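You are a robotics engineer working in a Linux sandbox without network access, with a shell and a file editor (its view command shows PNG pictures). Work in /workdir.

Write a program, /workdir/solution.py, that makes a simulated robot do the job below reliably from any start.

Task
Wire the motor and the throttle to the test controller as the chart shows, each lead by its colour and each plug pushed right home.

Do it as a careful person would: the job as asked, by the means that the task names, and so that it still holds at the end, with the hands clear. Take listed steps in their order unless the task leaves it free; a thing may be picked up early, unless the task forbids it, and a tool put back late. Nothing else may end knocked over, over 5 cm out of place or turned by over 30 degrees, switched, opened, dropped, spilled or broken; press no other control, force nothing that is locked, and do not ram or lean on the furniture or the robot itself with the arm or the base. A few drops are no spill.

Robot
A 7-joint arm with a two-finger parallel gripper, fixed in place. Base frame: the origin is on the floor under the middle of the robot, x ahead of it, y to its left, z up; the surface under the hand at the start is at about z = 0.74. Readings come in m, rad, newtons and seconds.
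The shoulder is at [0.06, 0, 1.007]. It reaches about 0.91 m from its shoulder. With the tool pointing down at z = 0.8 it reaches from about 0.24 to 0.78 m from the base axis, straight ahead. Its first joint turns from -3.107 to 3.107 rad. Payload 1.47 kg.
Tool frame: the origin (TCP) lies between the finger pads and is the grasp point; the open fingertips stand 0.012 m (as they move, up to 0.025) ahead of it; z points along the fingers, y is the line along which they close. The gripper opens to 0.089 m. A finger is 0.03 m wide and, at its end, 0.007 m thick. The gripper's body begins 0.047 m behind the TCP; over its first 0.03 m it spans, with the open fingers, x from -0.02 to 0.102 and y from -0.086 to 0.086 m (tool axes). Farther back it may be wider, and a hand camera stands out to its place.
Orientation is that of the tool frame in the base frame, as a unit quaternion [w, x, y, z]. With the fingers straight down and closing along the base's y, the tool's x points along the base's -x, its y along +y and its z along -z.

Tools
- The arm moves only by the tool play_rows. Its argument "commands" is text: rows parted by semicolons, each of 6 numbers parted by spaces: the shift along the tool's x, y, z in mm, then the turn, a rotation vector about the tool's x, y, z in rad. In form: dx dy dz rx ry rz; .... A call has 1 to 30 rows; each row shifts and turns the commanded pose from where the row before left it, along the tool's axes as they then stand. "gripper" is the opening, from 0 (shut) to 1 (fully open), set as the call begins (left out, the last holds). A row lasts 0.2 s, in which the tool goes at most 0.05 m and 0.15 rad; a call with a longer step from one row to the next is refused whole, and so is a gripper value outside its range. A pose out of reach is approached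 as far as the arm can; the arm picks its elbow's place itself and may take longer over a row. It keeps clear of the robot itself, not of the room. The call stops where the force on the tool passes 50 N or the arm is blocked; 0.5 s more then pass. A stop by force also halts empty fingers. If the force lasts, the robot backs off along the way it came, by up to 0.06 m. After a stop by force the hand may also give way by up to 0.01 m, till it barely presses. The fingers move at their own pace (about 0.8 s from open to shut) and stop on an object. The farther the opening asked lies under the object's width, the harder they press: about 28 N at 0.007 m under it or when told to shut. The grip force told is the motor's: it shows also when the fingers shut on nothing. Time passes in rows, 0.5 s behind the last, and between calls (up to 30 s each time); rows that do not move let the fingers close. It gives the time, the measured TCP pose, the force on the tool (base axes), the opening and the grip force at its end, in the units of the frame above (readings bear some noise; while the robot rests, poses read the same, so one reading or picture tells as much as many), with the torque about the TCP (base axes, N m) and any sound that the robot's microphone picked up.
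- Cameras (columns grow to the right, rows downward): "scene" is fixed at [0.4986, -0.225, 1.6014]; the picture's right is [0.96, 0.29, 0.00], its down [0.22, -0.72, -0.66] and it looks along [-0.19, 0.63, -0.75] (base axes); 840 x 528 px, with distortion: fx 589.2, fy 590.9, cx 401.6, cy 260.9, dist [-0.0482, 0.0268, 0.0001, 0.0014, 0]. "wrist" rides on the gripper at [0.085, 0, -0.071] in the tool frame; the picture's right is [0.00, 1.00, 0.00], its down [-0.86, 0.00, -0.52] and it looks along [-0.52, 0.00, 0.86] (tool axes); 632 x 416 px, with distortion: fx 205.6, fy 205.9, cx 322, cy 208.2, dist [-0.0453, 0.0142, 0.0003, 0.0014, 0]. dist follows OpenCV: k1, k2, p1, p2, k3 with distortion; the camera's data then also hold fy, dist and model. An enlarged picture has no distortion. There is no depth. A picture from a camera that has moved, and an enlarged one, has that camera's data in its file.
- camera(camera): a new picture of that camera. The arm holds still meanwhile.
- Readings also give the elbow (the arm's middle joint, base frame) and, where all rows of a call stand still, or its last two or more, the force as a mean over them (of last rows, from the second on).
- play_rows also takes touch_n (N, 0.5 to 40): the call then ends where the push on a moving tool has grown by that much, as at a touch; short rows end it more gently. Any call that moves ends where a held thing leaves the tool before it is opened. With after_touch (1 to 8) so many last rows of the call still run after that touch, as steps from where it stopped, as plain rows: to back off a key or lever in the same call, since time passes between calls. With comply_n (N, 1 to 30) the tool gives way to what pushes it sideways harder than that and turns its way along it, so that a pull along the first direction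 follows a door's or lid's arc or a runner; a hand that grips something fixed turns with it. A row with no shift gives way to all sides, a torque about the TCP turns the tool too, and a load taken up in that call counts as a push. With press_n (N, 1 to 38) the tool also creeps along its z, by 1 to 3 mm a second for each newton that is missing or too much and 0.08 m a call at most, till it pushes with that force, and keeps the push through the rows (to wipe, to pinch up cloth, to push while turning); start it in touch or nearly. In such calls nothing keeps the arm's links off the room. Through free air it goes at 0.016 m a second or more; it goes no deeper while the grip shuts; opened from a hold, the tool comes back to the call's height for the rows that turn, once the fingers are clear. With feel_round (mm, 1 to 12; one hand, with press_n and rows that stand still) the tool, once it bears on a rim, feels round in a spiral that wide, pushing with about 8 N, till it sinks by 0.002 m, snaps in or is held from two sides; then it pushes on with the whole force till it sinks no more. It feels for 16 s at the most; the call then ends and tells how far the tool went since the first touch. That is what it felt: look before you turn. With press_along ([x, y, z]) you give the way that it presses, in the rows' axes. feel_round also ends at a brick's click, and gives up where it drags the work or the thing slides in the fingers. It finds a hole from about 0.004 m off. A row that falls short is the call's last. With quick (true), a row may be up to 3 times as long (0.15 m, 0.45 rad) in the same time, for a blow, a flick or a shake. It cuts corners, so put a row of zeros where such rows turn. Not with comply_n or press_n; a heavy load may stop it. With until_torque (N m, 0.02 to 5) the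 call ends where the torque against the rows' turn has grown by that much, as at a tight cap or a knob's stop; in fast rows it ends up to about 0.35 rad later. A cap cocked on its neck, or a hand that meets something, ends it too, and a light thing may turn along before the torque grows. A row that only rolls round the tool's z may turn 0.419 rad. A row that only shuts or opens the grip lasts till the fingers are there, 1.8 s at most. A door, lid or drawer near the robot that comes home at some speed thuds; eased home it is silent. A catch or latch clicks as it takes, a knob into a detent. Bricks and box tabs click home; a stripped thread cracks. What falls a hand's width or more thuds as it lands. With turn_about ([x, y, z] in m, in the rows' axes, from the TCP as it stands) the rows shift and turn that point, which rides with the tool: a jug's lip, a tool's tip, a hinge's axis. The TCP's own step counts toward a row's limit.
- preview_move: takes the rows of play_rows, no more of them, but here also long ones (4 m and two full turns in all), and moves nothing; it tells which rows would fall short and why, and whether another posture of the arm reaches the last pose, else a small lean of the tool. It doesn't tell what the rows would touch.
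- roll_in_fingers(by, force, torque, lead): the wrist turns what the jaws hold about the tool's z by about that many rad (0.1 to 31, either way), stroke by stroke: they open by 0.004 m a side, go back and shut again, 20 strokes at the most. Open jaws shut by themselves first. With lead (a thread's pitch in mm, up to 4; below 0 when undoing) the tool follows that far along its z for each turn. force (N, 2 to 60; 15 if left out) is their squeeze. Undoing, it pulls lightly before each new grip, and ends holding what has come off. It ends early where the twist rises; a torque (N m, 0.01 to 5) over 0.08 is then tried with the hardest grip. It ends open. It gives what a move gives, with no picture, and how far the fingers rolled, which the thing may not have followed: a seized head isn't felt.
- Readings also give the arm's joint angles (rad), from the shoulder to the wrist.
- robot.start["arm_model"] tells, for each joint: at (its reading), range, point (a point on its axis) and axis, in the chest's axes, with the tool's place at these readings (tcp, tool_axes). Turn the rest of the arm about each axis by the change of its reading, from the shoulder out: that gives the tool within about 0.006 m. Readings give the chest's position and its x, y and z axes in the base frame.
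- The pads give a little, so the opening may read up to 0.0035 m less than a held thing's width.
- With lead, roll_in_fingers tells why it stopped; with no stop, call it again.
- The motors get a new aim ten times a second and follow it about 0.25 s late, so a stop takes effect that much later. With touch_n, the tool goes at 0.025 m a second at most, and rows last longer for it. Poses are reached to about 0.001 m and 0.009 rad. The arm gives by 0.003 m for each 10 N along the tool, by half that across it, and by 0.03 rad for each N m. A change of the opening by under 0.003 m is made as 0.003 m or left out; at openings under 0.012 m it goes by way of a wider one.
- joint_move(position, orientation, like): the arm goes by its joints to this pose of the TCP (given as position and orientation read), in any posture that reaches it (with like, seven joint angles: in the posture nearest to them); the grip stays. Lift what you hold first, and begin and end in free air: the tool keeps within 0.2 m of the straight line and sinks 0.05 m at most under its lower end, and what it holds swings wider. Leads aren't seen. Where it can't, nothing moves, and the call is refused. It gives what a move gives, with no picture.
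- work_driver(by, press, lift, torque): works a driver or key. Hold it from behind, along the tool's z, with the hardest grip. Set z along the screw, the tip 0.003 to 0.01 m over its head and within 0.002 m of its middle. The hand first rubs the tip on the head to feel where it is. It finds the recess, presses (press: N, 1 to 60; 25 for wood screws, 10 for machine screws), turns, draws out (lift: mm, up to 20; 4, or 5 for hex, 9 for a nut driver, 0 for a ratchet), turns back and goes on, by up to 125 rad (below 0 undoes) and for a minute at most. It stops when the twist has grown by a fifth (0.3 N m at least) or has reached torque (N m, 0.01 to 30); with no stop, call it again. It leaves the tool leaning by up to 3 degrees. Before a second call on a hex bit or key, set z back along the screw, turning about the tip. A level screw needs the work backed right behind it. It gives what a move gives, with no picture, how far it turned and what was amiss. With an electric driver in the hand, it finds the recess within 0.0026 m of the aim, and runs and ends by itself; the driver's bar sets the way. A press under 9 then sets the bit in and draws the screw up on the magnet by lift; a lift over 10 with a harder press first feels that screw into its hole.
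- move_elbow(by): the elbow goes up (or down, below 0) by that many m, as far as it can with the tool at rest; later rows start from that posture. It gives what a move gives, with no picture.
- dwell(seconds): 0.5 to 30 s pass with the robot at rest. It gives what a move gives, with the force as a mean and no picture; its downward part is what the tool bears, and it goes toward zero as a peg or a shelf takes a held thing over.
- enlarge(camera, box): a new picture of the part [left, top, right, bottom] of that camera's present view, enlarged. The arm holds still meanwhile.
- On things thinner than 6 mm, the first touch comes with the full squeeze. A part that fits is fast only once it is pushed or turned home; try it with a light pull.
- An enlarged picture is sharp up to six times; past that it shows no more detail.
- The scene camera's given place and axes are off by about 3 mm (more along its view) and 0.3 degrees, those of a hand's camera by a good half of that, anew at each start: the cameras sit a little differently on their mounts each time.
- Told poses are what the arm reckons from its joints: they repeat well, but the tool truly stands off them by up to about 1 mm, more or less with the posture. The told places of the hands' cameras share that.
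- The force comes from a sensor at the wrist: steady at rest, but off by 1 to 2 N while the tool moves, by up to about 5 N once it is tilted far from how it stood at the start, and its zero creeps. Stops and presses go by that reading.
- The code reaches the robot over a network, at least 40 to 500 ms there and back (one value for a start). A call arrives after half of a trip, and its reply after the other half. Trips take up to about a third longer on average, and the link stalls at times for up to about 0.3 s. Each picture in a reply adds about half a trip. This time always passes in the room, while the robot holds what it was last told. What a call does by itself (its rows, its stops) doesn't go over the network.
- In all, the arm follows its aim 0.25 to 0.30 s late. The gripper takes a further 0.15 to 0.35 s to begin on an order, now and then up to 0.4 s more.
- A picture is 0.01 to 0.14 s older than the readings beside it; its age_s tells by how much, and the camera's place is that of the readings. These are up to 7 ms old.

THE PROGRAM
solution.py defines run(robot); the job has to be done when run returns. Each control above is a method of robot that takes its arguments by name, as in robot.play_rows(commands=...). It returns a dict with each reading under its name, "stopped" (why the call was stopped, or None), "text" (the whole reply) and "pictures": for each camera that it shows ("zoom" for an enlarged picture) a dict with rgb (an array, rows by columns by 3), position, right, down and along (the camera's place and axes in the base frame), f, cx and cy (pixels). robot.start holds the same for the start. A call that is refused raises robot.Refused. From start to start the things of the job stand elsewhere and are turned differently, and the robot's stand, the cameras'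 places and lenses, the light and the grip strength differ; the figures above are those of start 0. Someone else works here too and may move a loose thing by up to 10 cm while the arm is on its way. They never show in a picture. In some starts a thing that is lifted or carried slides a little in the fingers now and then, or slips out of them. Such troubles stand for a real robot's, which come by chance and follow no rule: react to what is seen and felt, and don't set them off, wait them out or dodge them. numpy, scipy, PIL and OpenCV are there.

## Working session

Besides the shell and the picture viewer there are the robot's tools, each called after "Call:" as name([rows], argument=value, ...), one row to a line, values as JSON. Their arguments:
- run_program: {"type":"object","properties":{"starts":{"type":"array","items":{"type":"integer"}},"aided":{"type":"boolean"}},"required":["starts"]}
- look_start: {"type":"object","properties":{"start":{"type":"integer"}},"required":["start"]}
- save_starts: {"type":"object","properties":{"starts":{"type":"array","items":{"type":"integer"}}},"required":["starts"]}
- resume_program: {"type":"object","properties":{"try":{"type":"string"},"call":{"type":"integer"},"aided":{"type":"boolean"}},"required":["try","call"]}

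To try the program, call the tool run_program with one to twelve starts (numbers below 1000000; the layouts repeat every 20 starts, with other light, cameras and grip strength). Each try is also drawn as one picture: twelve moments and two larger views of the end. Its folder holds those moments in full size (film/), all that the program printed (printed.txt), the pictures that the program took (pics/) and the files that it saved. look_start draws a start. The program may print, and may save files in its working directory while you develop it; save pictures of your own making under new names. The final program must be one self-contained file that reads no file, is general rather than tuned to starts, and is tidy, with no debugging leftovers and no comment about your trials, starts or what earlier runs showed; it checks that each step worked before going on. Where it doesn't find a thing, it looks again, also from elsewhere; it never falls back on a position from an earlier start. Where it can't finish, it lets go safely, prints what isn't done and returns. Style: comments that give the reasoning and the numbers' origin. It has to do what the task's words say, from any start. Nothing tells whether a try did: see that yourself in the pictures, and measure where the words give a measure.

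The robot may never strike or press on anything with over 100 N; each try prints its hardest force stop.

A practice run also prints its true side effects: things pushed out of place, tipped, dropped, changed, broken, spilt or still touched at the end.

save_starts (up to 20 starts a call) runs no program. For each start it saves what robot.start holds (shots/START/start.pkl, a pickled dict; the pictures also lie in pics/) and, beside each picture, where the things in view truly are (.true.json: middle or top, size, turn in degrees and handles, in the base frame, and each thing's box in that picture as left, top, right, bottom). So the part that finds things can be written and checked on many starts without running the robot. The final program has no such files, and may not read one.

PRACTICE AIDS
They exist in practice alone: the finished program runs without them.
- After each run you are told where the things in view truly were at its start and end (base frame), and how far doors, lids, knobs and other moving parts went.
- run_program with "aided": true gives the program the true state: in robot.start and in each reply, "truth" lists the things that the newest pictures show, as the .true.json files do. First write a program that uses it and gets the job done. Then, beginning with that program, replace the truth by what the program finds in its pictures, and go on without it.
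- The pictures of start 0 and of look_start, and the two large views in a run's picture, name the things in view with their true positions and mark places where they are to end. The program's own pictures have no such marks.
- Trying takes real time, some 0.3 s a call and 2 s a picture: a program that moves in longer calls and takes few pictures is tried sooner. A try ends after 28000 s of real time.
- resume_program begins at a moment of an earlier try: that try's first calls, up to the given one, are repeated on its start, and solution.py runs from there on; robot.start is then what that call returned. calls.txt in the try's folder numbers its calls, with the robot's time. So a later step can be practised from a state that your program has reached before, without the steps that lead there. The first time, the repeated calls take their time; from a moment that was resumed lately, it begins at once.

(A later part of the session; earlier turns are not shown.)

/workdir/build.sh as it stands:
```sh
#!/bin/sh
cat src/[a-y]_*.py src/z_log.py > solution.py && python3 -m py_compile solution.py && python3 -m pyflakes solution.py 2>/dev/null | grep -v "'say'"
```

View /workdir/tmp/a.png

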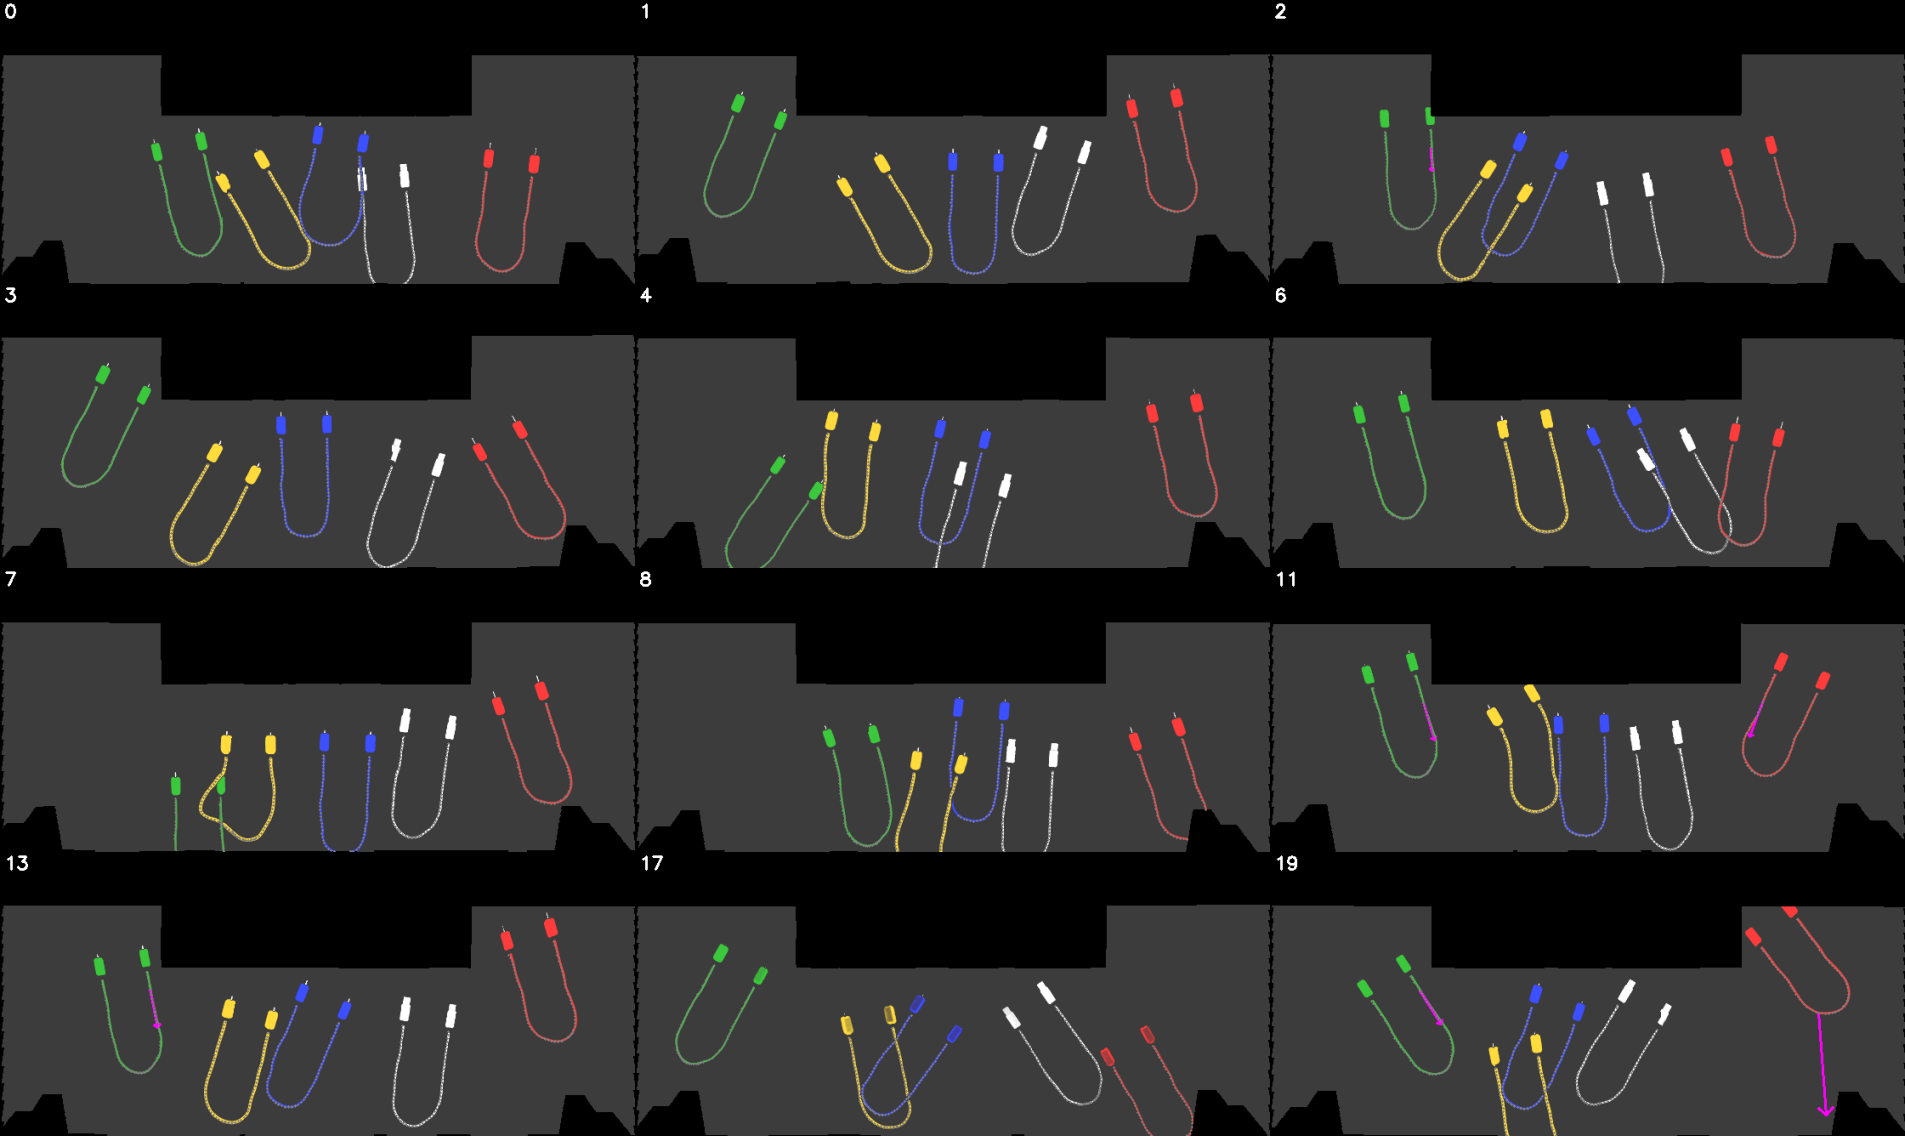

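```bash
cd /workdir
cat > show.sh <<'E'
#!/bin/sh
# show.sh RUN START [pattern] : the say-lines of a try, each with the last call number and time
awk '/^#/{n=$1; if($2 ~ /^t=/) t=$2} /^   >/{sub(/^   > /,""); print n, t, $0} /^REFUSED|Traceback|Error/{print}' runs/$(printf %03d $1)_start$2/out.txt | sed 's/np.float64//g; s/np.float32//g; s/  */ /g' | grep -E "${3:-.}" | cut -c1-${4:-200}
E
chmod +x show.sh
```

```text
(no output)
```

Call:
run_program(starts=[5,0,2,11,19])

```text
start 5: the program ran to its end; ended at 916 s after 423 calls; force stops 0; side effects: none; picture: runs/008_start5/film.png
truly, at the start (base frame, m): yellow lead middle [0.285, 0.357, 0.743]; yellow plug middle [0.341, 0.467, 0.747], turned -46.0 degrees; yellow plug middle [0.397, 0.41, 0.747], turned -46.0 degrees; green lead middle [0.162, 0.544, 0.743]; green plug middle [0.263, 0.616, 0.747], turned -73.0 degrees; green plug middle [0.286, 0.54, 0.747], turned -73.0 degrees; blue lead middle [0.381, 0.227, 0.743]; blue plug middle [0.456, 0.325, 0.747], turned -56.0 degrees; blue plug middle [0.501, 0.258, 0.747], turned -56.0 degrees; white lead middle [0.49, 0.194, 0.743]; white plug middle [0.591, 0.273, 0.747], turned -75.0 degrees; white plug middle [0.612, 0.196, 0.747], turned -75.0 degrees; red lead middle [0.647, 0.078, 0.743]; red plug middle [0.739, 0.164, 0.747], turned -66.0 degrees; red plug middle [0.772, 0.091, 0.747], turned -66.0 degrees
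truly, at the end (base frame, m): yellow lead middle [0.347, 0.415, 0.758]; yellow plug middle [0.35, 0.563, 0.779], turned -43.0 degrees; yellow plug middle [0.493, 0.42, 0.78], turned -45.0 degrees; green lead middle [0.395, 0.375, 0.766]; green plug middle [0.38, 0.532, 0.781], turned -45.0 degrees; green plug middle [0.555, 0.358, 0.78], turned -46.0 degrees; blue lead middle [0.391, 0.363, 0.759]; blue plug middle [0.412, 0.501, 0.78], turned -44.0 degrees; blue plug middle [0.523, 0.388, 0.78], turned -45.0 degrees; white lead middle [0.443, 0.319, 0.761]; white plug middle [0.444, 0.471, 0.78], turned -43.0 degrees; white plug middle [0.587, 0.328, 0.78], turned -46.0 degrees; red lead middle [0.566, 0.185, 0.759]; red plug middle [0.619, 0.297, 0.78], turned -45.0 degrees; red plug middle [0.681, 0.236, 0.78], turned -45.0 degrees
All ten plugs are home.

start 0: the program ran to its end; ended at 929 s after 551 calls; force stops 0; side effects: none; picture: runs/008_start0/film.png
truly, at the start (base frame, m): yellow lead middle [0.158, 0.416, 0.743]; yellow plug middle [0.151, 0.54, 0.747], turned -16.0 degrees; yellow plug middle [0.228, 0.518, 0.747], turned -16.0 degrees; green lead middle [0.08, 0.54, 0.743]; green plug middle [0.106, 0.66, 0.747], turned -31.0 degrees; green plug middle [0.175, 0.619, 0.747], turned -31.0 degrees; blue lead middle [0.259, 0.378, 0.746]; blue plug middle [0.327, 0.479, 0.747], turned -55.0 degrees; blue plug middle [0.373, 0.414, 0.747], turned -55.0 degrees; white lead middle [0.279, 0.252, 0.743]; white plug middle [0.324, 0.369, 0.747], turned -40.0 degrees; white plug middle [0.386, 0.317, 0.747], turned -40.0 degrees; red lead middle [0.445, 0.135, 0.743]; red plug middle [0.514, 0.24, 0.747], turned -52.0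 degrees; red plug middle [0.564, 0.177, 0.747], turned -52.0 degrees
truly, at the end (base frame, m): yellow lead middle [0.168, 0.523, 0.759]; yellow plug middle [0.173, 0.669, 0.78], turned -43.0 degrees; yellow plug middle [0.316, 0.526, 0.78], turned -45.0 degrees; green lead middle [0.231, 0.479, 0.762]; green plug middle [0.204, 0.638, 0.78], turned -45.0 degrees; green plug middle [0.378, 0.464, 0.78], turned -45.0 degrees; blue lead middle [0.214, 0.472, 0.758]; blue plug middle [0.235, 0.607, 0.78], turned -44.0 degrees; blue plug middle [0.347, 0.495, 0.78], turned -46.0 degrees; white lead middle [0.261, 0.429, 0.76]; white plug middle [0.267, 0.577, 0.78], turned -45.0 degrees; white plug middle [0.41, 0.433, 0.78], turned -46.0 degrees; red lead middle [0.389, 0.291, 0.76]; red plug middle [0.442, 0.403, 0.78], turned -45.0 degrees; red plug middle [0.504, 0.342, 0.78], turned -45.0 degrees
Trying again: the yellow plug isn't home in U.
Trying again: neither the blue plug nor its cord can be taken.
Trying again: the green plug has slid in the fingers.
All ten plugs are home.

start 2: the program ran to its end; ended at 1453 s after 743 calls; force stops 3, the hardest at 73 N; side effects: none; picture: runs/008_start2/film.png
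truly, at the start (base frame, m): yellow lead middle [0.342, 0.313, 0.744]; yellow plug middle [0.462, 0.285, 0.747], turned -122.0 degrees; yellow plug middle [0.42, 0.217, 0.747], turned -122.0 degrees; green lead middle [0.436, 0.42, 0.743]; green plug middle [0.551, 0.466, 0.747], turned -87.0 degrees; green plug middle [0.555, 0.387, 0.747], turned -86.0 degrees; blue lead middle [0.386, 0.237, 0.743]; blue plug middle [0.509, 0.226, 0.747], turned -114.0 degrees; blue plug middle [0.477, 0.153, 0.747], turned -114.0 degrees; white lead middle [0.307, 0.021, 0.743]; white plug middle [0.416, 0.082, 0.747], turned -79.0 degrees; white plug middle [0.431, 0.004, 0.747], turned -79.0 degrees; red lead middle [0.381, -0.208, 0.743]; red plug middle [0.485, -0.138, 0.747], turned -74.0 degrees; red plug middle [0.507, -0.215, 0.747], turned -74.0 degrees
truly, at the end (base frame, m): yellow lead middle [0.463, 0.215, 0.779]; yellow plug middle [0.545, 0.351, 0.78], turned -90.0 degrees; yellow plug middle [0.545, 0.148, 0.781], turned -91.0 degrees; green lead middle [0.446, 0.189, 0.764]; green plug middle [0.546, 0.306, 0.78], turned -89.0 degrees; green plug middle [0.545, 0.061, 0.78], turned -92.0 degrees; blue lead middle [0.434, 0.186, 0.755]; blue plug middle [0.545, 0.263, 0.779], turned -90.0 degrees; blue plug middle [0.545, 0.104, 0.779], turned -91.0 degrees; white lead middle [0.439, 0.124, 0.762]; white plug middle [0.547, 0.219, 0.78], turned -90.0 degrees; white plug middle [0.547, 0.016, 0.78], turned -91.0 degrees; red lead middle [0.43, -0.069, 0.761]; red plug middle [0.547, -0.028, 0.78], turned -90.0 degrees; red plug middle [0.547, -0.115, 0.781], turned -90.0 degrees; wiring chart middle [0.858, 0.006, 0.928], turned -95.0 degrees
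Trying again: the fingers didn't close on the blue cord alone.
Trying again: the blue plug slipped out of the fingers.
Trying again: the hand didn't get where it was sent (stopped in row 3: the force on the tool passed its limit at 67 N (the readings are from after the stop); the commanded pose is now the measured one).
Trying again: the yellow plug isn't home in A.
Trying again: the yellow plug slipped out of the fingers.
Trying again: the fingers didn't close on the yellow cord alone.
Trying again: neither the yellow plug nor its cord can be taken.
All ten plugs are home.

start 11: the program ran to its end; ended at 421 s after 256 calls; force stops 0; side effects: none; picture: runs/008_start11/film.png
truly, at the start (base frame, m): yellow lead middle [0.215, 0.433, 0.743]; yellow plug middle [0.229, 0.546, 0.747], turned -15.0 degrees; yellow plug middle [0.306, 0.525, 0.747], turned -15.0 degrees; green lead middle [0.103, 0.631, 0.743]; green plug middle [0.124, 0.753, 0.747], turned -29.0 degrees; green plug middle [0.194, 0.714, 0.747], turned -29.0 degrees; blue lead middle [0.249, 0.34, 0.743]; blue plug middle [0.299, 0.453, 0.747], turned -43.0 degrees; blue plug middle [0.358, 0.399, 0.747], turned -43.0 degrees; white lead middle [0.335, 0.221, 0.743]; white plug middle [0.374, 0.341, 0.747], turned -36.0 degrees; white plug middle [0.438, 0.293, 0.747], turned -36.0 degrees; red lead middle [0.559, 0.175, 0.743]; red plug middle [0.656, 0.255, 0.747], turned -69.0 degrees; red plug middle [0.685, 0.181, 0.747], turned -69.0 degrees
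truly, at the end (base frame, m): yellow lead middle [0.229, 0.411, 0.751]; yellow plug middle [0.214, 0.525, 0.747], turned -3.0 degrees; yellow plug middle [0.352, 0.49, 0.781], turned -45.0 degrees; green lead middle [0.103, 0.631, 0.743]; green plug middle [0.124, 0.753, 0.747], turned -29.0 degrees; green plug middle [0.194, 0.714, 0.747], turned -29.0 degrees; blue lead middle [0.249, 0.435, 0.76]; blue plug middle [0.27, 0.572, 0.78], turned -45.0 degrees; blue plug middle [0.382, 0.459, 0.78], turned -45.0 degrees; white lead middle [0.335, 0.221, 0.743]; white plug middle [0.374, 0.341, 0.747], turned -36.0 degrees; white plug middle [0.438, 0.293, 0.747], turned -36.0 degrees; red lead middle [0.559, 0.175, 0.743]; red plug middle [0.656, 0.255, 0.747], turned -69.0 degrees; red plug middle [0.685, 0.181, 0.747], turned -69.0 degrees
Trying again: the hand didn't get where it was sent (None).
Trying again: the hand didn't get where it was sent (None).
Trying again: the hand didn't get where it was sent (None).
Trying again: the hand didn't get where it was sent (None).
Trying again: the hand didn't get where it was sent (None).
Trying again: the hand didn't get where it was sent (None).
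Trying again: the hand didn't get where it was sent (None).
Trying again: the hand didn't get where it was sent (None).
Trying again: the hand didn't get where it was sent (None).
Trying again: the hand didn't get where it was sent (None).
Trying again: the hand didn't get where it was sent (None).
Trying again: the hand didn't get where it was sent (None).
Trying again: the hand didn't get where it was sent (None).
Trying again: the hand didn't get where it was sent (None).
Trying again: the hand didn't get where it was sent (None).
Trying again: the hand didn't get where it was sent (None).
Trying again: the hand didn't get where it was sent (None).
Trying again: the hand didn't get where it was sent (None).
Trying again: the hand didn't get where it was sent (None).
Trying again: the hand didn't get where it was sent (None).
Trying again: the hand didn't get where it was sent (None).
Trying again: the hand didn't get where it was sent (None).
Trying again: the hand didn't get where it was sent (None).
Trying again: the hand didn't get where it was sent (None).
Trying again: the hand didn't get where it was sent (None).
Trying again: the hand didn't get where it was sent (None).
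Trying again: the hand didn't get where it was sent (None).
Trying again: the hand didn't get where it was sent (None).
Trying again: the hand didn't get where it was sent (None).
Trying again: the hand didn't get where it was sent (None).
Trying again: the hand didn't get where it was sent (None).
Trying again: the hand didn't get where it was sent (None).
Trying again: the hand didn't get where it was sent (None).
Trying again: the hand didn't get where it was sent (None).
Trying again: the hand didn't get where it was sent (None).
Not done. Sockets not seen to be wired: U, V, motor HALL, C, HALL, SPEED, OUT.

start 19: the program ran to its end; ended at 573 s after 386 calls; force stops 1, the hardest at 59 N; side effects: none; picture: runs/008_start19/film.png
truly, at the start (base frame, m): yellow lead middle [0.307, 0.326, 0.743]; yellow plug middle [0.338, 0.443, 0.747], turned -34.0 degrees; yellow plug middle [0.406, 0.404, 0.747], turned -36.0 degrees; green lead middle [0.274, 0.562, 0.743]; green plug middle [0.26, 0.685, 0.747], turned -12.0 degrees; green plug middle [0.338, 0.668, 0.747], turned -12.0 degrees; blue lead middle [0.375, 0.38, 0.743]; blue plug middle [0.467, 0.465, 0.747], turned -62.0 degrees; blue plug middle [0.498, 0.39, 0.747], turned -63.0 degrees; white lead middle [0.473, 0.288, 0.743]; white plug middle [0.578, 0.356, 0.747], turned -76.0 degrees; white plug middle [0.598, 0.279, 0.747], turned -76.0 degrees; red lead middle [0.835, 0.145, 0.743]; red plug middle [0.808, 0.268, 0.747], turned -6.0 degrees; red plug middle [0.888, 0.26, 0.747], turned -6.0 degrees
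truly, at the end (base frame, m): yellow lead middle [0.38, 0.452, 0.76]; yellow plug middle [0.385, 0.598, 0.78], turned -44.0 degrees; yellow plug middle [0.528, 0.455, 0.78], turned -46.0 degrees; green lead middle [0.274, 0.562, 0.743]; green plug middle [0.26, 0.685, 0.747], turned -12.0 degrees; green plug middle [0.338, 0.668, 0.747], turned -12.0 degrees; blue lead middle [0.426, 0.4, 0.76]; blue plug middle [0.446, 0.536, 0.781], turned -45.0 degrees; blue plug middle [0.56, 0.424, 0.78], turned -45.0 degrees; white lead middle [0.445, 0.349, 0.752]; white plug middle [0.478, 0.506, 0.779], turned -46.0 degrees; white plug middle [0.598, 0.28, 0.747], turned -92.0 degrees; red lead middle [0.835, 0.145, 0.743]; red plug middle [0.808, 0.268, 0.747], turned -6.0 degrees; red plug middle [0.888, 0.26, 0.747], turned -6.0 degrees
Trying again: the blue plug isn't home in W.
Trying again: the white plug isn't home in motor HALL.
Trying again: the hand didn't get where it was sent (None).
Trying again: the hand didn't get where it was sent (None).
Trying again: the hand didn't get where it was sent (None).
Trying again: the hand didn't get where it was sent (None).
Trying again: the hand didn't get where it was sent (None).
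Trying again: the hand didn't get where it was sent (None).
Trying again: the hand didn't get where it was sent (None).
Trying again: the hand didn't get where it was sent (None).
Trying again: the hand didn't get where it was sent (None).
Trying again: the hand didn't get where it was sent (None).
Trying again: the hand didn't get where it was sent (None).
Trying again: the hand didn't get where it was sent (None).
Trying again: the hand didn't get where it was sent (None).
Trying again: the hand didn't get where it was sent (None).
Trying again: the hand didn't get where it was sent (None).
Trying again: the hand didn't get where it was sent (None).
Trying again: the hand didn't get where it was sent (None).
Trying again: the hand didn't get where it was sent (None).
Trying again: the hand didn't get where it was sent (None).
Trying again: the hand didn't get where it was sent (None).
Trying again: the hand didn't get where it was sent (None).
Trying again: the hand didn't get where it was sent (None).
Trying again: the hand didn't get where it was sent (None).
Trying again: the hand didn't get where it was sent (None).
Trying again: the hand didn't get where it was sent (None).
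Trying again: the hand didn't get where it was sent (None).
Trying again: the hand didn't get where it was sent (None).
Trying again: the hand didn't get where it was sent (None).
Trying again: the hand didn't get where it was sent (None).
Trying again: the hand didn't get where it was sent (None).
Trying again: the hand didn't get where it was sent (None).
Trying again: the hand didn't get where it was sent (None).
Trying again: the hand didn't get where it was sent (None).
Not done. Sockets not seen to be wired: V, C, HALL, SPEED, OUT.
```

```bash
cd /workdir && ./show.sh 8 5 'held|width|gap|seated|next|lying' 130 | head -75
```

```text
#32 t=51.9 next yellow A [-0.091 -0.09 0.009] -3 None False
#35 t=57.6 lying yellow [-0.0906 -0.0897 0.009 ] [ 0.3 -0.9 -0.8] 1.0 0.88 1.0
#41 t=70.2 width 0.0149 crowded False height 0.0008
#43 t=73.6 held [-0.2 0.1 -1.9] [-0. 0.2 0.2] 0.7 1.0
#45 t=80.3 held [-0.4 -0.1 0.4] [-0.1 -0.1 -0.1] 0.75 1.0
#50 t=92.4 touch gap 6.1 
#51 t=98.2 pressed 26 gap 0.1 snap [ 0.3 -0.3 -0.2]
#56 t=105.8 seated A [0.1 0.1 0.6] 0.78 1.0
#65 t=123.4 next yellow U [-0.171 -0.086 0.009] 21 None False
#68 t=130.7 lying yellow [-0.1705 -0.0871 0.0088] [-0.2 -0. 18.6] 1.0 0.91 1.0
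#74 t=143.2 width 0.0149 crowded False height -0.0003
#76 t=146.8 held [ 0.4 -0. -1.4] [0.1 0.2 0.2] 0.77 1.0
#78 t=153.3 held [0. 0.1 0.1] [-0.1 -0. 0.1] 0.76 1.0
#83 t=164.9 touch gap 6.5 
#84 t=178.2 pressed 26 gap 1.1 [ 0.1 -0.3 -0.5]
#85 t=180.9 pressed 38 gap -2.2 snap [ 6. -38. 12.5]
#94 t=194.1 seated U [ 0.5 -0.3 0.7] 0.84 1.0
#103 t=210.8 next blue W [ 0.01 -0.106 0.009] -15 None False
#106 t=216.9 lying blue [ 0.0121 -0.1078 0.0095] [ 0.1 1.2 -11.3] 1.0 0.91 1.0
#110 t=226.6 width 0.0151 crowded False height 0.0003
#112 t=230.2 held [-0.1 0.1 -1.9] [0. 0.4 0.1] 0.7 1.0
#114 t=240.2 held [-0.3 -0.1 0.2] [ 0.1 -0.2 -0. ] 0.7 1.0
#119 t=251.3 touch gap 9.1 
#120 t=255.4 pressed 26 gap -0.2 snap [ 0.5 2.1 -1.3]
#125 t=263.1 seated W [ 0.7 -0.6 0.7] 0.85 1.0
#134 t=280.4 next blue B [ 0.087 -0.119 0.009] -54 None False
#137 t=286.2 lying blue [ 0.089 -0.1202 0.0099] [ -1. -0.5 -49.8] 1.0 0.9 1.0
#143 t=299.3 width 0.0151 crowded True height 0.0033
#145 t=302.7 held [ 0. 0.8 -0.8] [-0. 0.1 -0.1] 0.75 1.0
#147 t=309.9 held [-0.1 -0.8 -0. ] [ 0. 0. -0.1] 0.69 1.0
#149 t=317.4 touch gap 7.3 
#150 t=323.1 pressed 26 gap 0.4 snap [ 1. -0.3 0.1]
#155 t=330.5 seated B [ 0.3 -0.7 1.1] 0.73 1.0
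#164 t=347.9 next white motor HALL [ 0.142 -0.05 0.009] -30 None False
#167 t=354.5 lying white [ 0.1431 -0.0511 0.0097] [ -1.5 -1.7 -30. ] 1.0 0.84 1.0
#173 t=366.6 width 0.0149 crowded False height -0.0007
#175 t=370.3 held [ 0.5 0.2 -1. ] [-0.1 12.3 0.2] 0.62 1.0
#178 t=392.1 held [-0.7 -0.7 -1.2] [ 0. -12.3 -0.4] 0.65 1.0
#183 t=403.5 touch gap 10.1 
#184 t=407.7 pressed 26 gap -0.5 snap [ 0.9 -0.1 -0.3]
#189 t=416.7 seated motor HALL [ 0.2 -0.3 0.8] 0.9 1.0
#198 t=434.1 next white HALL [ 0.202 -0.096 0.009] -66 None False
#201 t=439.8 lying white [ 0.2045 -0.0968 0.0098] [ -0.1 -1.2 -65.1] 1.0 0.74 1.0
#207 t=452.2 width 0.0151 crowded False height 0.0003
#209 t=455.6 held [1.9 0.3 7.4] [ 0.2 -29.6 -1.1] 0.49 1.0
#224 t=486.6 next white HALL [ 0.167 -0.101 0.009] -69 None False
#227 t=493.2 lying white [ 0.1681 -0.1017 0.0085] [ -1.6 1. -69.1] 1.0 0.86 1.0
#233 t=506.0 width 0.0151 crowded False height -0.0002
#235 t=509.4 held [-0.1 0.8 -1.4] [0.1 0.2 0. ] 0.65 1.0
#237 t=515.6 held [ 0.3 -0.7 0.7] [ 0.1 -0.2 -0.2] 0.65 1.0
#242 t=527.1 touch gap 9.3 
#243 t=531.0 pressed 26 gap -0.5 snap [ 0.1 -0.3 -0.1]
#248 t=538.8 seated HALL [ 0.1 -0.1 0.8] 0.84 1.0
#257 t=555.8 next red SPEED [ 0.323 -0.023 0.009] -24 None False
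#260 t=563.6 lying red [ 0.3237 -0.0241 0.0079] [ 1. 2.1 -20.7] 1.0 0.91 1.0
#266 t=576.2 width 0.0151 crowded False height -0.0003
#268 t=579.7 held [ 0. 0.3 -0.8] [-0.2 0.1 -0.2] 0.72 1.0
#270 t=592.0 held [ 0.3 -0.2 -0.1] [-0.1 -0.3 0. ] 0.7 1.0
#275 t=603.9 touch gap 10.2 
#276 t=607.2 pressed 26 gap 3.5 [-0.1 -0.1 -0.4]
#277 t=609.9 pressed 38 gap -2.2 snap [ -5.9 -40.6 13.8]
#286 t=623.2 seated SPEED [0.3 0.2 0.1] 0.94 1.0
#295 t=640.4 next red OUT [ 0.395 -0.05 0.009] -42 None False
#298 t=648.3 lying red [ 0.3969 -0.0515 0.0093] [ 0.4 2.7 -40.9] 1.0 0.89 1.0
#304 t=660.8 width 0.0149 crowded False height 0.0001
#306 t=664.2 held [ 0.3 0.7 -0.2] [-0. -0. -0.2] 0.69 1.0
#308 t=674.7 held [-0.3 -0.4 1. ] [-0. 0.1 0.1] 0.66 1.0
#313 t=686.4 touch gap 13.0 
#314 t=695.1 pressed 26 gap 2.9 [ 0.3 -0.7 -0.7]
#315 t=697.9 pressed 38 gap -2.9 snap [-11.8 -38.1 12.1]
#324 t=711.1 seated OUT [1.2 0. 1.3] 0.82 1.0
#333 t=727.6 next green C [-0.262 -0.075 0.009] -30 None False
#336 t=733.0 lying green [-0.2608 -0.0759 0.0097] [ -1.7 0.9 -28.2] 1.0 0.89 1.0
#343 t=747.0 width 0.0149 crowded False height 0.0009
#345 t=750.6 held [ 0.2 0.7 -0. ] [-0. 0.1 0.1] 0.71 1.0
```

```bash
cd /workdir && for s in 11 19; do echo == $s; n=$(grep -n "didn't get" runs/008_start$s/out.txt | head -1 | cut -d: -f1); sed -n "$((n-9)),$((n+3))p" runs/008_start$s/out.txt | sed -E 's/ T=[^]]*\]//; s/joints allow[^]]*\]//' | cut -c1-330; done
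```

```text
== 11
#182 enlarge {'camera': 'wrist', 'box': [136, 54, 507, 299]} 
   > survey {'yellow': [([-0.15, -0.09], 1.0)], 'green': [([-0.3, 0.03], 1.0), ([-0.38, 0.01], 1.0)], 'white': [([0.17, -0.09], 0.99), ([0.09, -0.11], 0.99)], 'red': [([0.42, 0.0], 1.0), ([0.35, 0.03], 1.0)]}
   > next yellow U [-0.151 -0.088  0.007] 36 None False
#183 t=341.0 {'commands': '17 rows', 'gripper': 0.30337078651685395} p=[0.208, 0.4807, 0.826] F=[0.5, 0.2, 1.1] w=0.0268 g=0.0 J=[3.06, -0.76, -1.81, 2.3, -1.26, 0.63, 0.7]  (3.1s)
#184 t=342.0 {'commands': '1 rows'} p=[0.2079, 0.4806, 0.8261] F=[0.5, 0.1, 1.0] w=0.0268 g=0.0 J=[3.06, -0.76, -1.81, 2.3, -1.26, 0.63, 0.7] mean force: [0.38, -0.05, 0.97] (0.9s)
#185 enlarge {'camera': 'wrist', 'box': [217, 112, 428, 251]} 
   > lying yellow [-0.1528 -0.0874  0.0082] [-0.2  0.2 41.6] 1.0 0.91 1.0
#186 t=345.1 {'commands': '7 rows', 'gripper': 0.30337078651685395} p=[0.2119, 0.5083, 0.8298] F=[0.5, 0.0, 1.0] w=0.0268 g=0.1 J=[3.06, -1.38, -1.56, 2.18, -1.61, 1.18, 0.64] out of reach, approached as far as the arm can: row 3 (row 3: joint 1 at its end (1 is at the shoulder); short by 0.006 m and 0.017 rad) (1.5s)
#187 t=346.1 {'commands': '5 rows', 'gripper': 0.30337078651685395} p=[0.2131, 0.5089, 0.8299] F=[0.3, -0.1, 1.0] w=0.0268 g=0.1 J=[3.06, -1.4, -1.55, 2.17, -1.62, 1.2, 0.64] out of reach, approached as far as the arm can: row 1 (row 1: joint 1 at its end (1 is at the shoulder); short by 0.006 m and 0.017 rad) (0.6s)
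   > TROUBLE the hand didn't get where it was sent (None)
#188 t=348.5 {'commands': '11 rows', 'gripper': 1.0} p=[0.2134, 0.5089, 0.8319] F=[0.4, 0.0, 0.7] w=0.0889 g=0.1 J=[3.06, -1.4, -1.55, 2.18, -1.62, 1.19, 0.65] out of reach, approached as far as the arm can: row 1 (row 1: joint 1 at its end (1 is at the shoulder); short by 0.031 m and 0.087 rad) (1.2s)
#189 t=349.5 {'commands': '11 rows', 'gripper': 1.0} p=[0.2133, 0.5093, 0.8329] F=[0.5, 0.0, 1.3] w=0.0889 g=0.1 J=[3.06, -1.37, -1.56, 2.18, -1.61, 1.18, 0.66] out of reach, approached as far as the arm can: row 1 (row 1: joint 1 at its end (1 is at the shoulder); short by 0.03 m and 0.087 rad) (0.6s)
   > TROUBLE the hand didn't get where it was sent (None)
== 19
#315 t=512.8 {'commands': '1 rows', 'gripper': 0.30337078651685395} p=[0.4498, 0.4766, 0.7951] F=[-0.1, 0.4, 0.6] w=0.0265 g=0.0 J=[2.92, -1.35, -1.73, 1.92, -1.77, 1.09, 1.01] mean force: [-0.07, 0.45, 0.65] | stops so far: 1, the hardest at 59 N (0.6s)
#316 t=514.0 {'commands': '3 rows'} p=[0.4491, 0.4769, 0.8298] F=[0.1, 0.5, 0.2] w=0.0265 g=0.0 J=[2.92, -1.3, -1.67, 1.92, -1.71, 1.13, 0.99] stops so far: 1, the hardest at 59 N (0.7s)
#317 t=515.4 {'commands': '4 rows', 'gripper': 0.30337078651685395} p=[0.4269, 0.4523, 0.8344] F=[0.2, 0.4, 0.4] w=0.0265 g=0.1 J=[2.86, -1.27, -1.63, 1.98, -1.61, 1.19, 0.97] mean force: [-0.16, 0.07, 0.42] | stops so far: 1, the hardest at 59 N (0.9s)
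#318 t=516.2 {'commands': '1 rows'} p=[0.4269, 0.4523, 0.8343] F=[0.2, 0.5, 0.5] w=0.0265 g=0.1 J=[2.86, -1.27, -1.63, 1.98, -1.61, 1.19, 0.97] mean force: [0.17, 0.42, 0.43] | stops so far: 1, the hardest at 59 N (0.5s)
#319 enlarge {'camera': 'wrist', 'box': [264, 100, 390, 184]} 
   > seated motor HALL [-1.8 -0.   0.2] 0.93 1.0
   > TROUBLE the white plug isn't home in motor HALL
#320 t=518.4 {'commands': '11 rows', 'gripper': 1.0} p=[0.3359, 0.5134, 0.9386] F=[0.0, 0.4, 0.4] w=0.0883 g=0.0 J=[3.06, -0.92, -1.58, 1.89, -1.24, 1.19, 1.04] out of reach, approached as far as the arm can: row 5 (row 5: joint 1 at its end (1 is at the shoulder); short by 0.023 m and 0.0 rad) | stops so far: 1, the hardest at 
#321 t=519.2 {'commands': '7 rows', 'gripper': 1.0} p=[0.335, 0.5129, 0.9396] F=[0.1, 0.3, 0.5] w=0.0883 g=0.0 J=[3.06, -0.92, -1.58, 1.9, -1.24, 1.19, 1.04] out of reach, approached as far as the arm can: row 1 (row 1: joint 1 at its end (1 is at the shoulder); short by 0.031 m and 0.0 rad) | stops so far: 1, the hardest at 59 
   > TROUBLE the hand didn't get where it was sent (None)
#322 t=520.0 {'commands': '7 rows', 'gripper': 1.0} p=[0.3344, 0.513, 0.9407] F=[-0.1, 0.2, 0.6] w=0.0883 g=0.0 J=[3.06, -0.92, -1.58, 1.9, -1.24, 1.19, 1.04] out of reach, approached as far as the arm can: row 1 (row 1: joint 1 at its end (1 is at the shoulder); short by 0.031 m and 0.0 rad) | stops so far: 1, the hardest at 59
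#323 t=520.8 {'commands': '7 rows', 'gripper': 1.0} p=[0.3339, 0.5137, 0.9416] F=[-0.1, 0.3, 0.5] w=0.0883 g=0.1 J=[3.06, -0.9, -1.59, 1.89, -1.22, 1.18, 1.04] out of reach, approached as far as the arm can: row 1 (row 1: joint 1 at its end (1 is at the shoulder); short by 0.03 m and 0.0 rad) | stops so far: 1, the hardest at 59
   > TROUBLE the hand didn't get where it was sent (None)
```

```bash
cd /workdir && for s in 5 0 2 11 19; do ./show.sh 8 $s 'row|camera' 140; done; ./show.sh 8 19 'gap|seated|TROUBLE the [bw]|next' 130 | head -50; grep -n "passed its limit" runs/008_start*/out.txt | sed -E 's/ T=[^]]*\]//; s/joints allow[^]]*\]//' | cut -c1-330
```

```text
#5 t=7.4 camera [0.13 0.7 1.06] [4.50456738e-05 1.04768901e-04]
#23 t=34.2 row 8.893417856155207 [0.52545552 0.40941301 0.73835594] 44.99757007883683 16 8.910001898914605e-05
#41 t=70.2 width 0.0149 crowded False height 0.0008
#74 t=143.2 width 0.0149 crowded False height -0.0003
#110 t=226.6 width 0.0151 crowded False height 0.0003
#143 t=299.3 width 0.0151 crowded True height 0.0033
#173 t=366.6 width 0.0149 crowded False height -0.0007
#207 t=452.2 width 0.0151 crowded False height 0.0003
#233 t=506.0 width 0.0151 crowded False height -0.0002
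#266 t=576.2 width 0.0151 crowded False height -0.0003
#304 t=660.8 width 0.0149 crowded False height 0.0001
#343 t=747.0 width 0.0149 crowded False height 0.0009
#377 t=834.0 width 0.0151 crowded False height -0.0001
#5 t=5.7 camera [ 2.98 -0.59 0.37] [3.66487865e-05 9.76986644e-05]
#23 t=22.8 row 8.770543481502093 [0.34885229 0.51583243 0.73953136] 45.00516381806794 16 7.596251125565179e-05
#39 t=47.2 width 0.0152 crowded False height 0.0
#77 t=120.9 width 0.0148 crowded True height 0.0044
#148 t=237.2 width 0.0152 crowded False height -0.0007
#181 t=288.5 width 0.0148 crowded False height -0.0001
#249 t=397.9 width 0.0152 crowded False height -0.0008
#282 t=457.8 width 0.0152 crowded False height 0.0002
#317 t=520.0 width 0.0152 crowded False height 0.0003
#350 t=574.0 width 0.0152 crowded False height 0.0
#383 t=632.0 width 0.0152 crowded False height 0.0006
#414 t=685.9 width 0.0148 crowded False height 0.0009
#473 t=807.3 width 0.0152 crowded True height 0.0033
#499 t=852.1 width 0.0148 crowded False height 0.0009
#5 t=7.7 camera [ 1.8 -0.48 0.81] [4.73343246e-05 6.24366994e-05]
#23 t=31.8 row 5.880417775420461 [0.56178657 0.11682665 0.740445 ] -0.15082967377169193 16 7.490910549223131e-05
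#42 t=66.2 width 0.0151 crowded False height 0.0006
#80 t=146.1 width 0.0147 crowded False height -0.0005
#113 t=220.0 width 0.0151 crowded False height 0.0005
#193 t=370.7 width 0.0147 crowded True height 0.0039
#200 t=387.3 TROUBLE the hand didn't get where it was sent (stopped in row 3: the force on the tool passed its limit at 67 N (the readings a
#243 t=467.3 width 0.0147 crowded False height -0.0004
#274 t=533.0 width 0.0151 crowded False height 0.0006
#299 t=582.1 width 0.0147 crowded False height -0.0003
#332 t=647.9 width 0.0147 crowded True height 0.0041
#362 t=713.3 width 0.0147 crowded False height -0.0004
#394 t=780.0 width 0.0147 crowded False height 0.0001
#448 t=894.5 width 0.0151 crowded False height 0.0004
#510 t=1036.2 width 0.0147 crowded False height -0.0011
#534 t=1084.2 width 0.0147 crowded False height 0.0006
#616 t=1226.9 width 0.0151 crowded True height 0.0043
#699 t=1378.6 width 0.0147 crowded True height 0.0034
#5 t=7.5 camera [-2.18 0.03 5. ] [3.73055381e-05 6.14885879e-05]
#23 t=29.6 row 9.889935231450094 [0.38385668 0.48056145 0.73952409] 45.03310928201003 14 6.606378319136865e-05
#41 t=61.7 width 0.0148 crowded False height -0.0003
#73 t=120.2 width 0.0151 crowded True height 0.0032
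#134 t=248.5 width 0.0148 crowded False height -0.0004
#5 t=5.7 camera [ 2.37 -3.51 -0.12] [3.38420128e-05 5.24218766e-05]
#23 t=23.3 row 9.809903133646785 [0.5610966 0.44552089 0.73995874] 45.00771698406734 15 6.57383551662816e-05
#41 t=49.3 width 0.0149 crowded False height 0.0006
#87 t=129.7 width 0.0151 crowded False height 0.0006
#118 t=188.3 width 0.0151 crowded False height -0.0004
#154 t=255.9 width 0.0151 crowded False height 0.0005
#232 t=385.3 width 0.0149 crowded False height 0.0006
#266 t=441.5 width 0.0149 crowded False height -0.0
#32 t=35.9 next yellow A [-0.08 -0.137 0.007] 9 None False
#50 t=67.8 touch gap 6.3 
#51 t=75.2 pressed 26 gap 0.1 snap [-0.3 -0.4 -0.5]
#56 t=80.8 seated A [ 0.4 -0.2 0.6] 0.88 1.0
#80 t=116.6 next yellow U [-0.156 -0.159 0.007] 6 None False
#96 t=149.2 touch gap 6.4 
#97 t=159.1 pressed 26 gap 0.1 snap [ 0.4 -0.5 -0.7]
#102 t=164.7 seated U [-0. -0.1 0.5] 0.87 1.0
#111 t=176.6 next blue B [-0.005 -0.082 0.007] -21 None False
#125 t=201.1 touch gap 9.0 
#126 t=218.3 pressed 26 gap 4.6 [-0.3 -8.9 3.1]
#127 t=220.5 pressed 38 gap -1.5 snap [ -2.1 -35.4 12.2]
#136 t=230.1 seated B [0.3 0.2 0.2] 0.91 1.0
#145 t=242.9 next blue W [-0.08 -0.051 0.007] -24 None False
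#163 t=272.8 touch gap 8.6 
#164 t=290.0 pressed 26 gap 4.0 [ 0.1 -6.4 8.1]
#165 t=292.4 pressed 38 gap -1.9 [ 2.6 -38.8 16.1]
#174 t=302.0 seated W [-5. -0.3 -0.5] 0.84 1.0
#182 t=313.9 pressed 38 gap None [ 1.9 -35.7 1. ]
#192 t=323.8 seated W [-7. -0. -0.1] 0.41 1.0
#192 t=323.8 TROUBLE the blue plug isn't home in W
#201 t=336.3 next blue W [-0.132 -0.02 0.007] -9 None False
#224 t=371.9 next blue W [-0.145 -0.056 0.007] 9 None False
#241 t=399.9 touch gap 8.5 
#242 t=407.4 pressed 26 gap 3.3 [-0.4 1.1 -0.1]
#243 t=409.9 pressed 38 gap -1.5 snap [-0. -4.2 3.1]
#248 t=415.8 seated W [-0.7 0.2 0.7] 0.93 1.0
#257 t=427.9 next white motor HALL [ 0.076 -0.05 0.007] -33 None False
#275 t=463.1 touch gap 10.0 
#276 t=466.2 pressed 26 gap 2.2 [-0.4 0.3 0.4]
#277 t=467.0 pressed 38 gap 2.3 [-0.1 -0.3 0.4]
#282 t=472.7 seated motor HALL [-2.6 -0.6 0.9] 0.93 1.0
#290 t=484.6 pressed 38 gap None [ 6.3 -37. 6.8]
#300 t=493.8 seated motor HALL [-2.5 -0.6 0.3] 0.93 1.0
#308 t=505.6 pressed 38 gap None [ 6.6 -38.1 9.8]
#319 t=516.2 seated motor HALL [-1.8 -0. 0.2] 0.93 1.0
#319 t=516.2 TROUBLE the white plug isn't home in motor HALL
runs/008_start19/out.txt:298:#243 t=409.9 {'commands': '8 rows', 'press_n': 38, 'press_along': [0.959789154570636, 0.00021394754326145536, 0.2807218071241221]} p=[0.4417, 0.5323, 0.8067] F=[-3.0, -3.0, 3.1] w=0.0149 g=27.7 J=[1.41, 0.72, -0.52, 1.7, 0.47, 0.56, -0.11] mean force: [-19.76, -22.5, 10.29] | heard: snap | stops so f
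runs/008_start2/out.txt:246:#199 t=385.1 {'commands': '14 rows', 'gripper': 1.0} p=[0.4773, 0.0407, 0.8646] F=[8.1, 10.8, -10.7] w=0.0888 g=0.0 J=[-1.43, 1.6, 1.85, 2.51, -1.63, 1.64, 1.09] stops so far: 1, the hardest at 73 N | stopped in row 5: the force on the tool passed its limit at 73 N (the readings are from after the sto
runs/008_start2/out.txt:247:#200 t=387.3 {'commands': '11 rows', 'gripper': 1.0} p=[0.4774, 0.036, 0.8629] F=[8.3, 11.9, -10.7] w=0.0888 g=0.2 J=[-1.46, 1.6, 1.84, 2.52, -1.63, 1.62, 1.08] stops so far: 2, the hardest at 73 N | stopped in row 3: the force on the tool passed its limit at 67 N (the readings are from after the stop
runs/008_start2/out.txt:248:   > TROUBLE the hand didn't get where it was sent (stopped in row 3: the force on the tool passed its limit at 67 N (the readings are from after the stop); the commanded pose is now the measured one)
runs/008_start2/out.txt:249:#201 t=389.1 {'commands': '11 rows', 'gripper': 1.0} p=[0.4762, 0.0333, 0.864] F=[9.0, 13.5, -10.8] w=0.0888 g=0.0 J=[-1.47, 1.59, 1.84, 2.53, -1.63, 1.61, 1.08] stops so far: 3, the hardest at 73 N | stopped in row 3: the force on the tool passed its limit at 61 N (the readings are from after the sto
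```

```bash
cd /workdir && ls && wc -l src/*.py
```

```text
__pycache__
base.py
build.sh
dev.py
lib.py
mont.py
pics
runs
shots
show.sh
solution.py
src
start0
tmp
  264 src/a_core.py
  270 src/b_fit.py
   39 src/c_sockets.py
   46 src/d_chart.py
   72 src/e_room.py
  166 src/f_sight.py
  145 src/g_job.py
  487 src/h_work.py
   31 src/z_log.py
 1520 total
```

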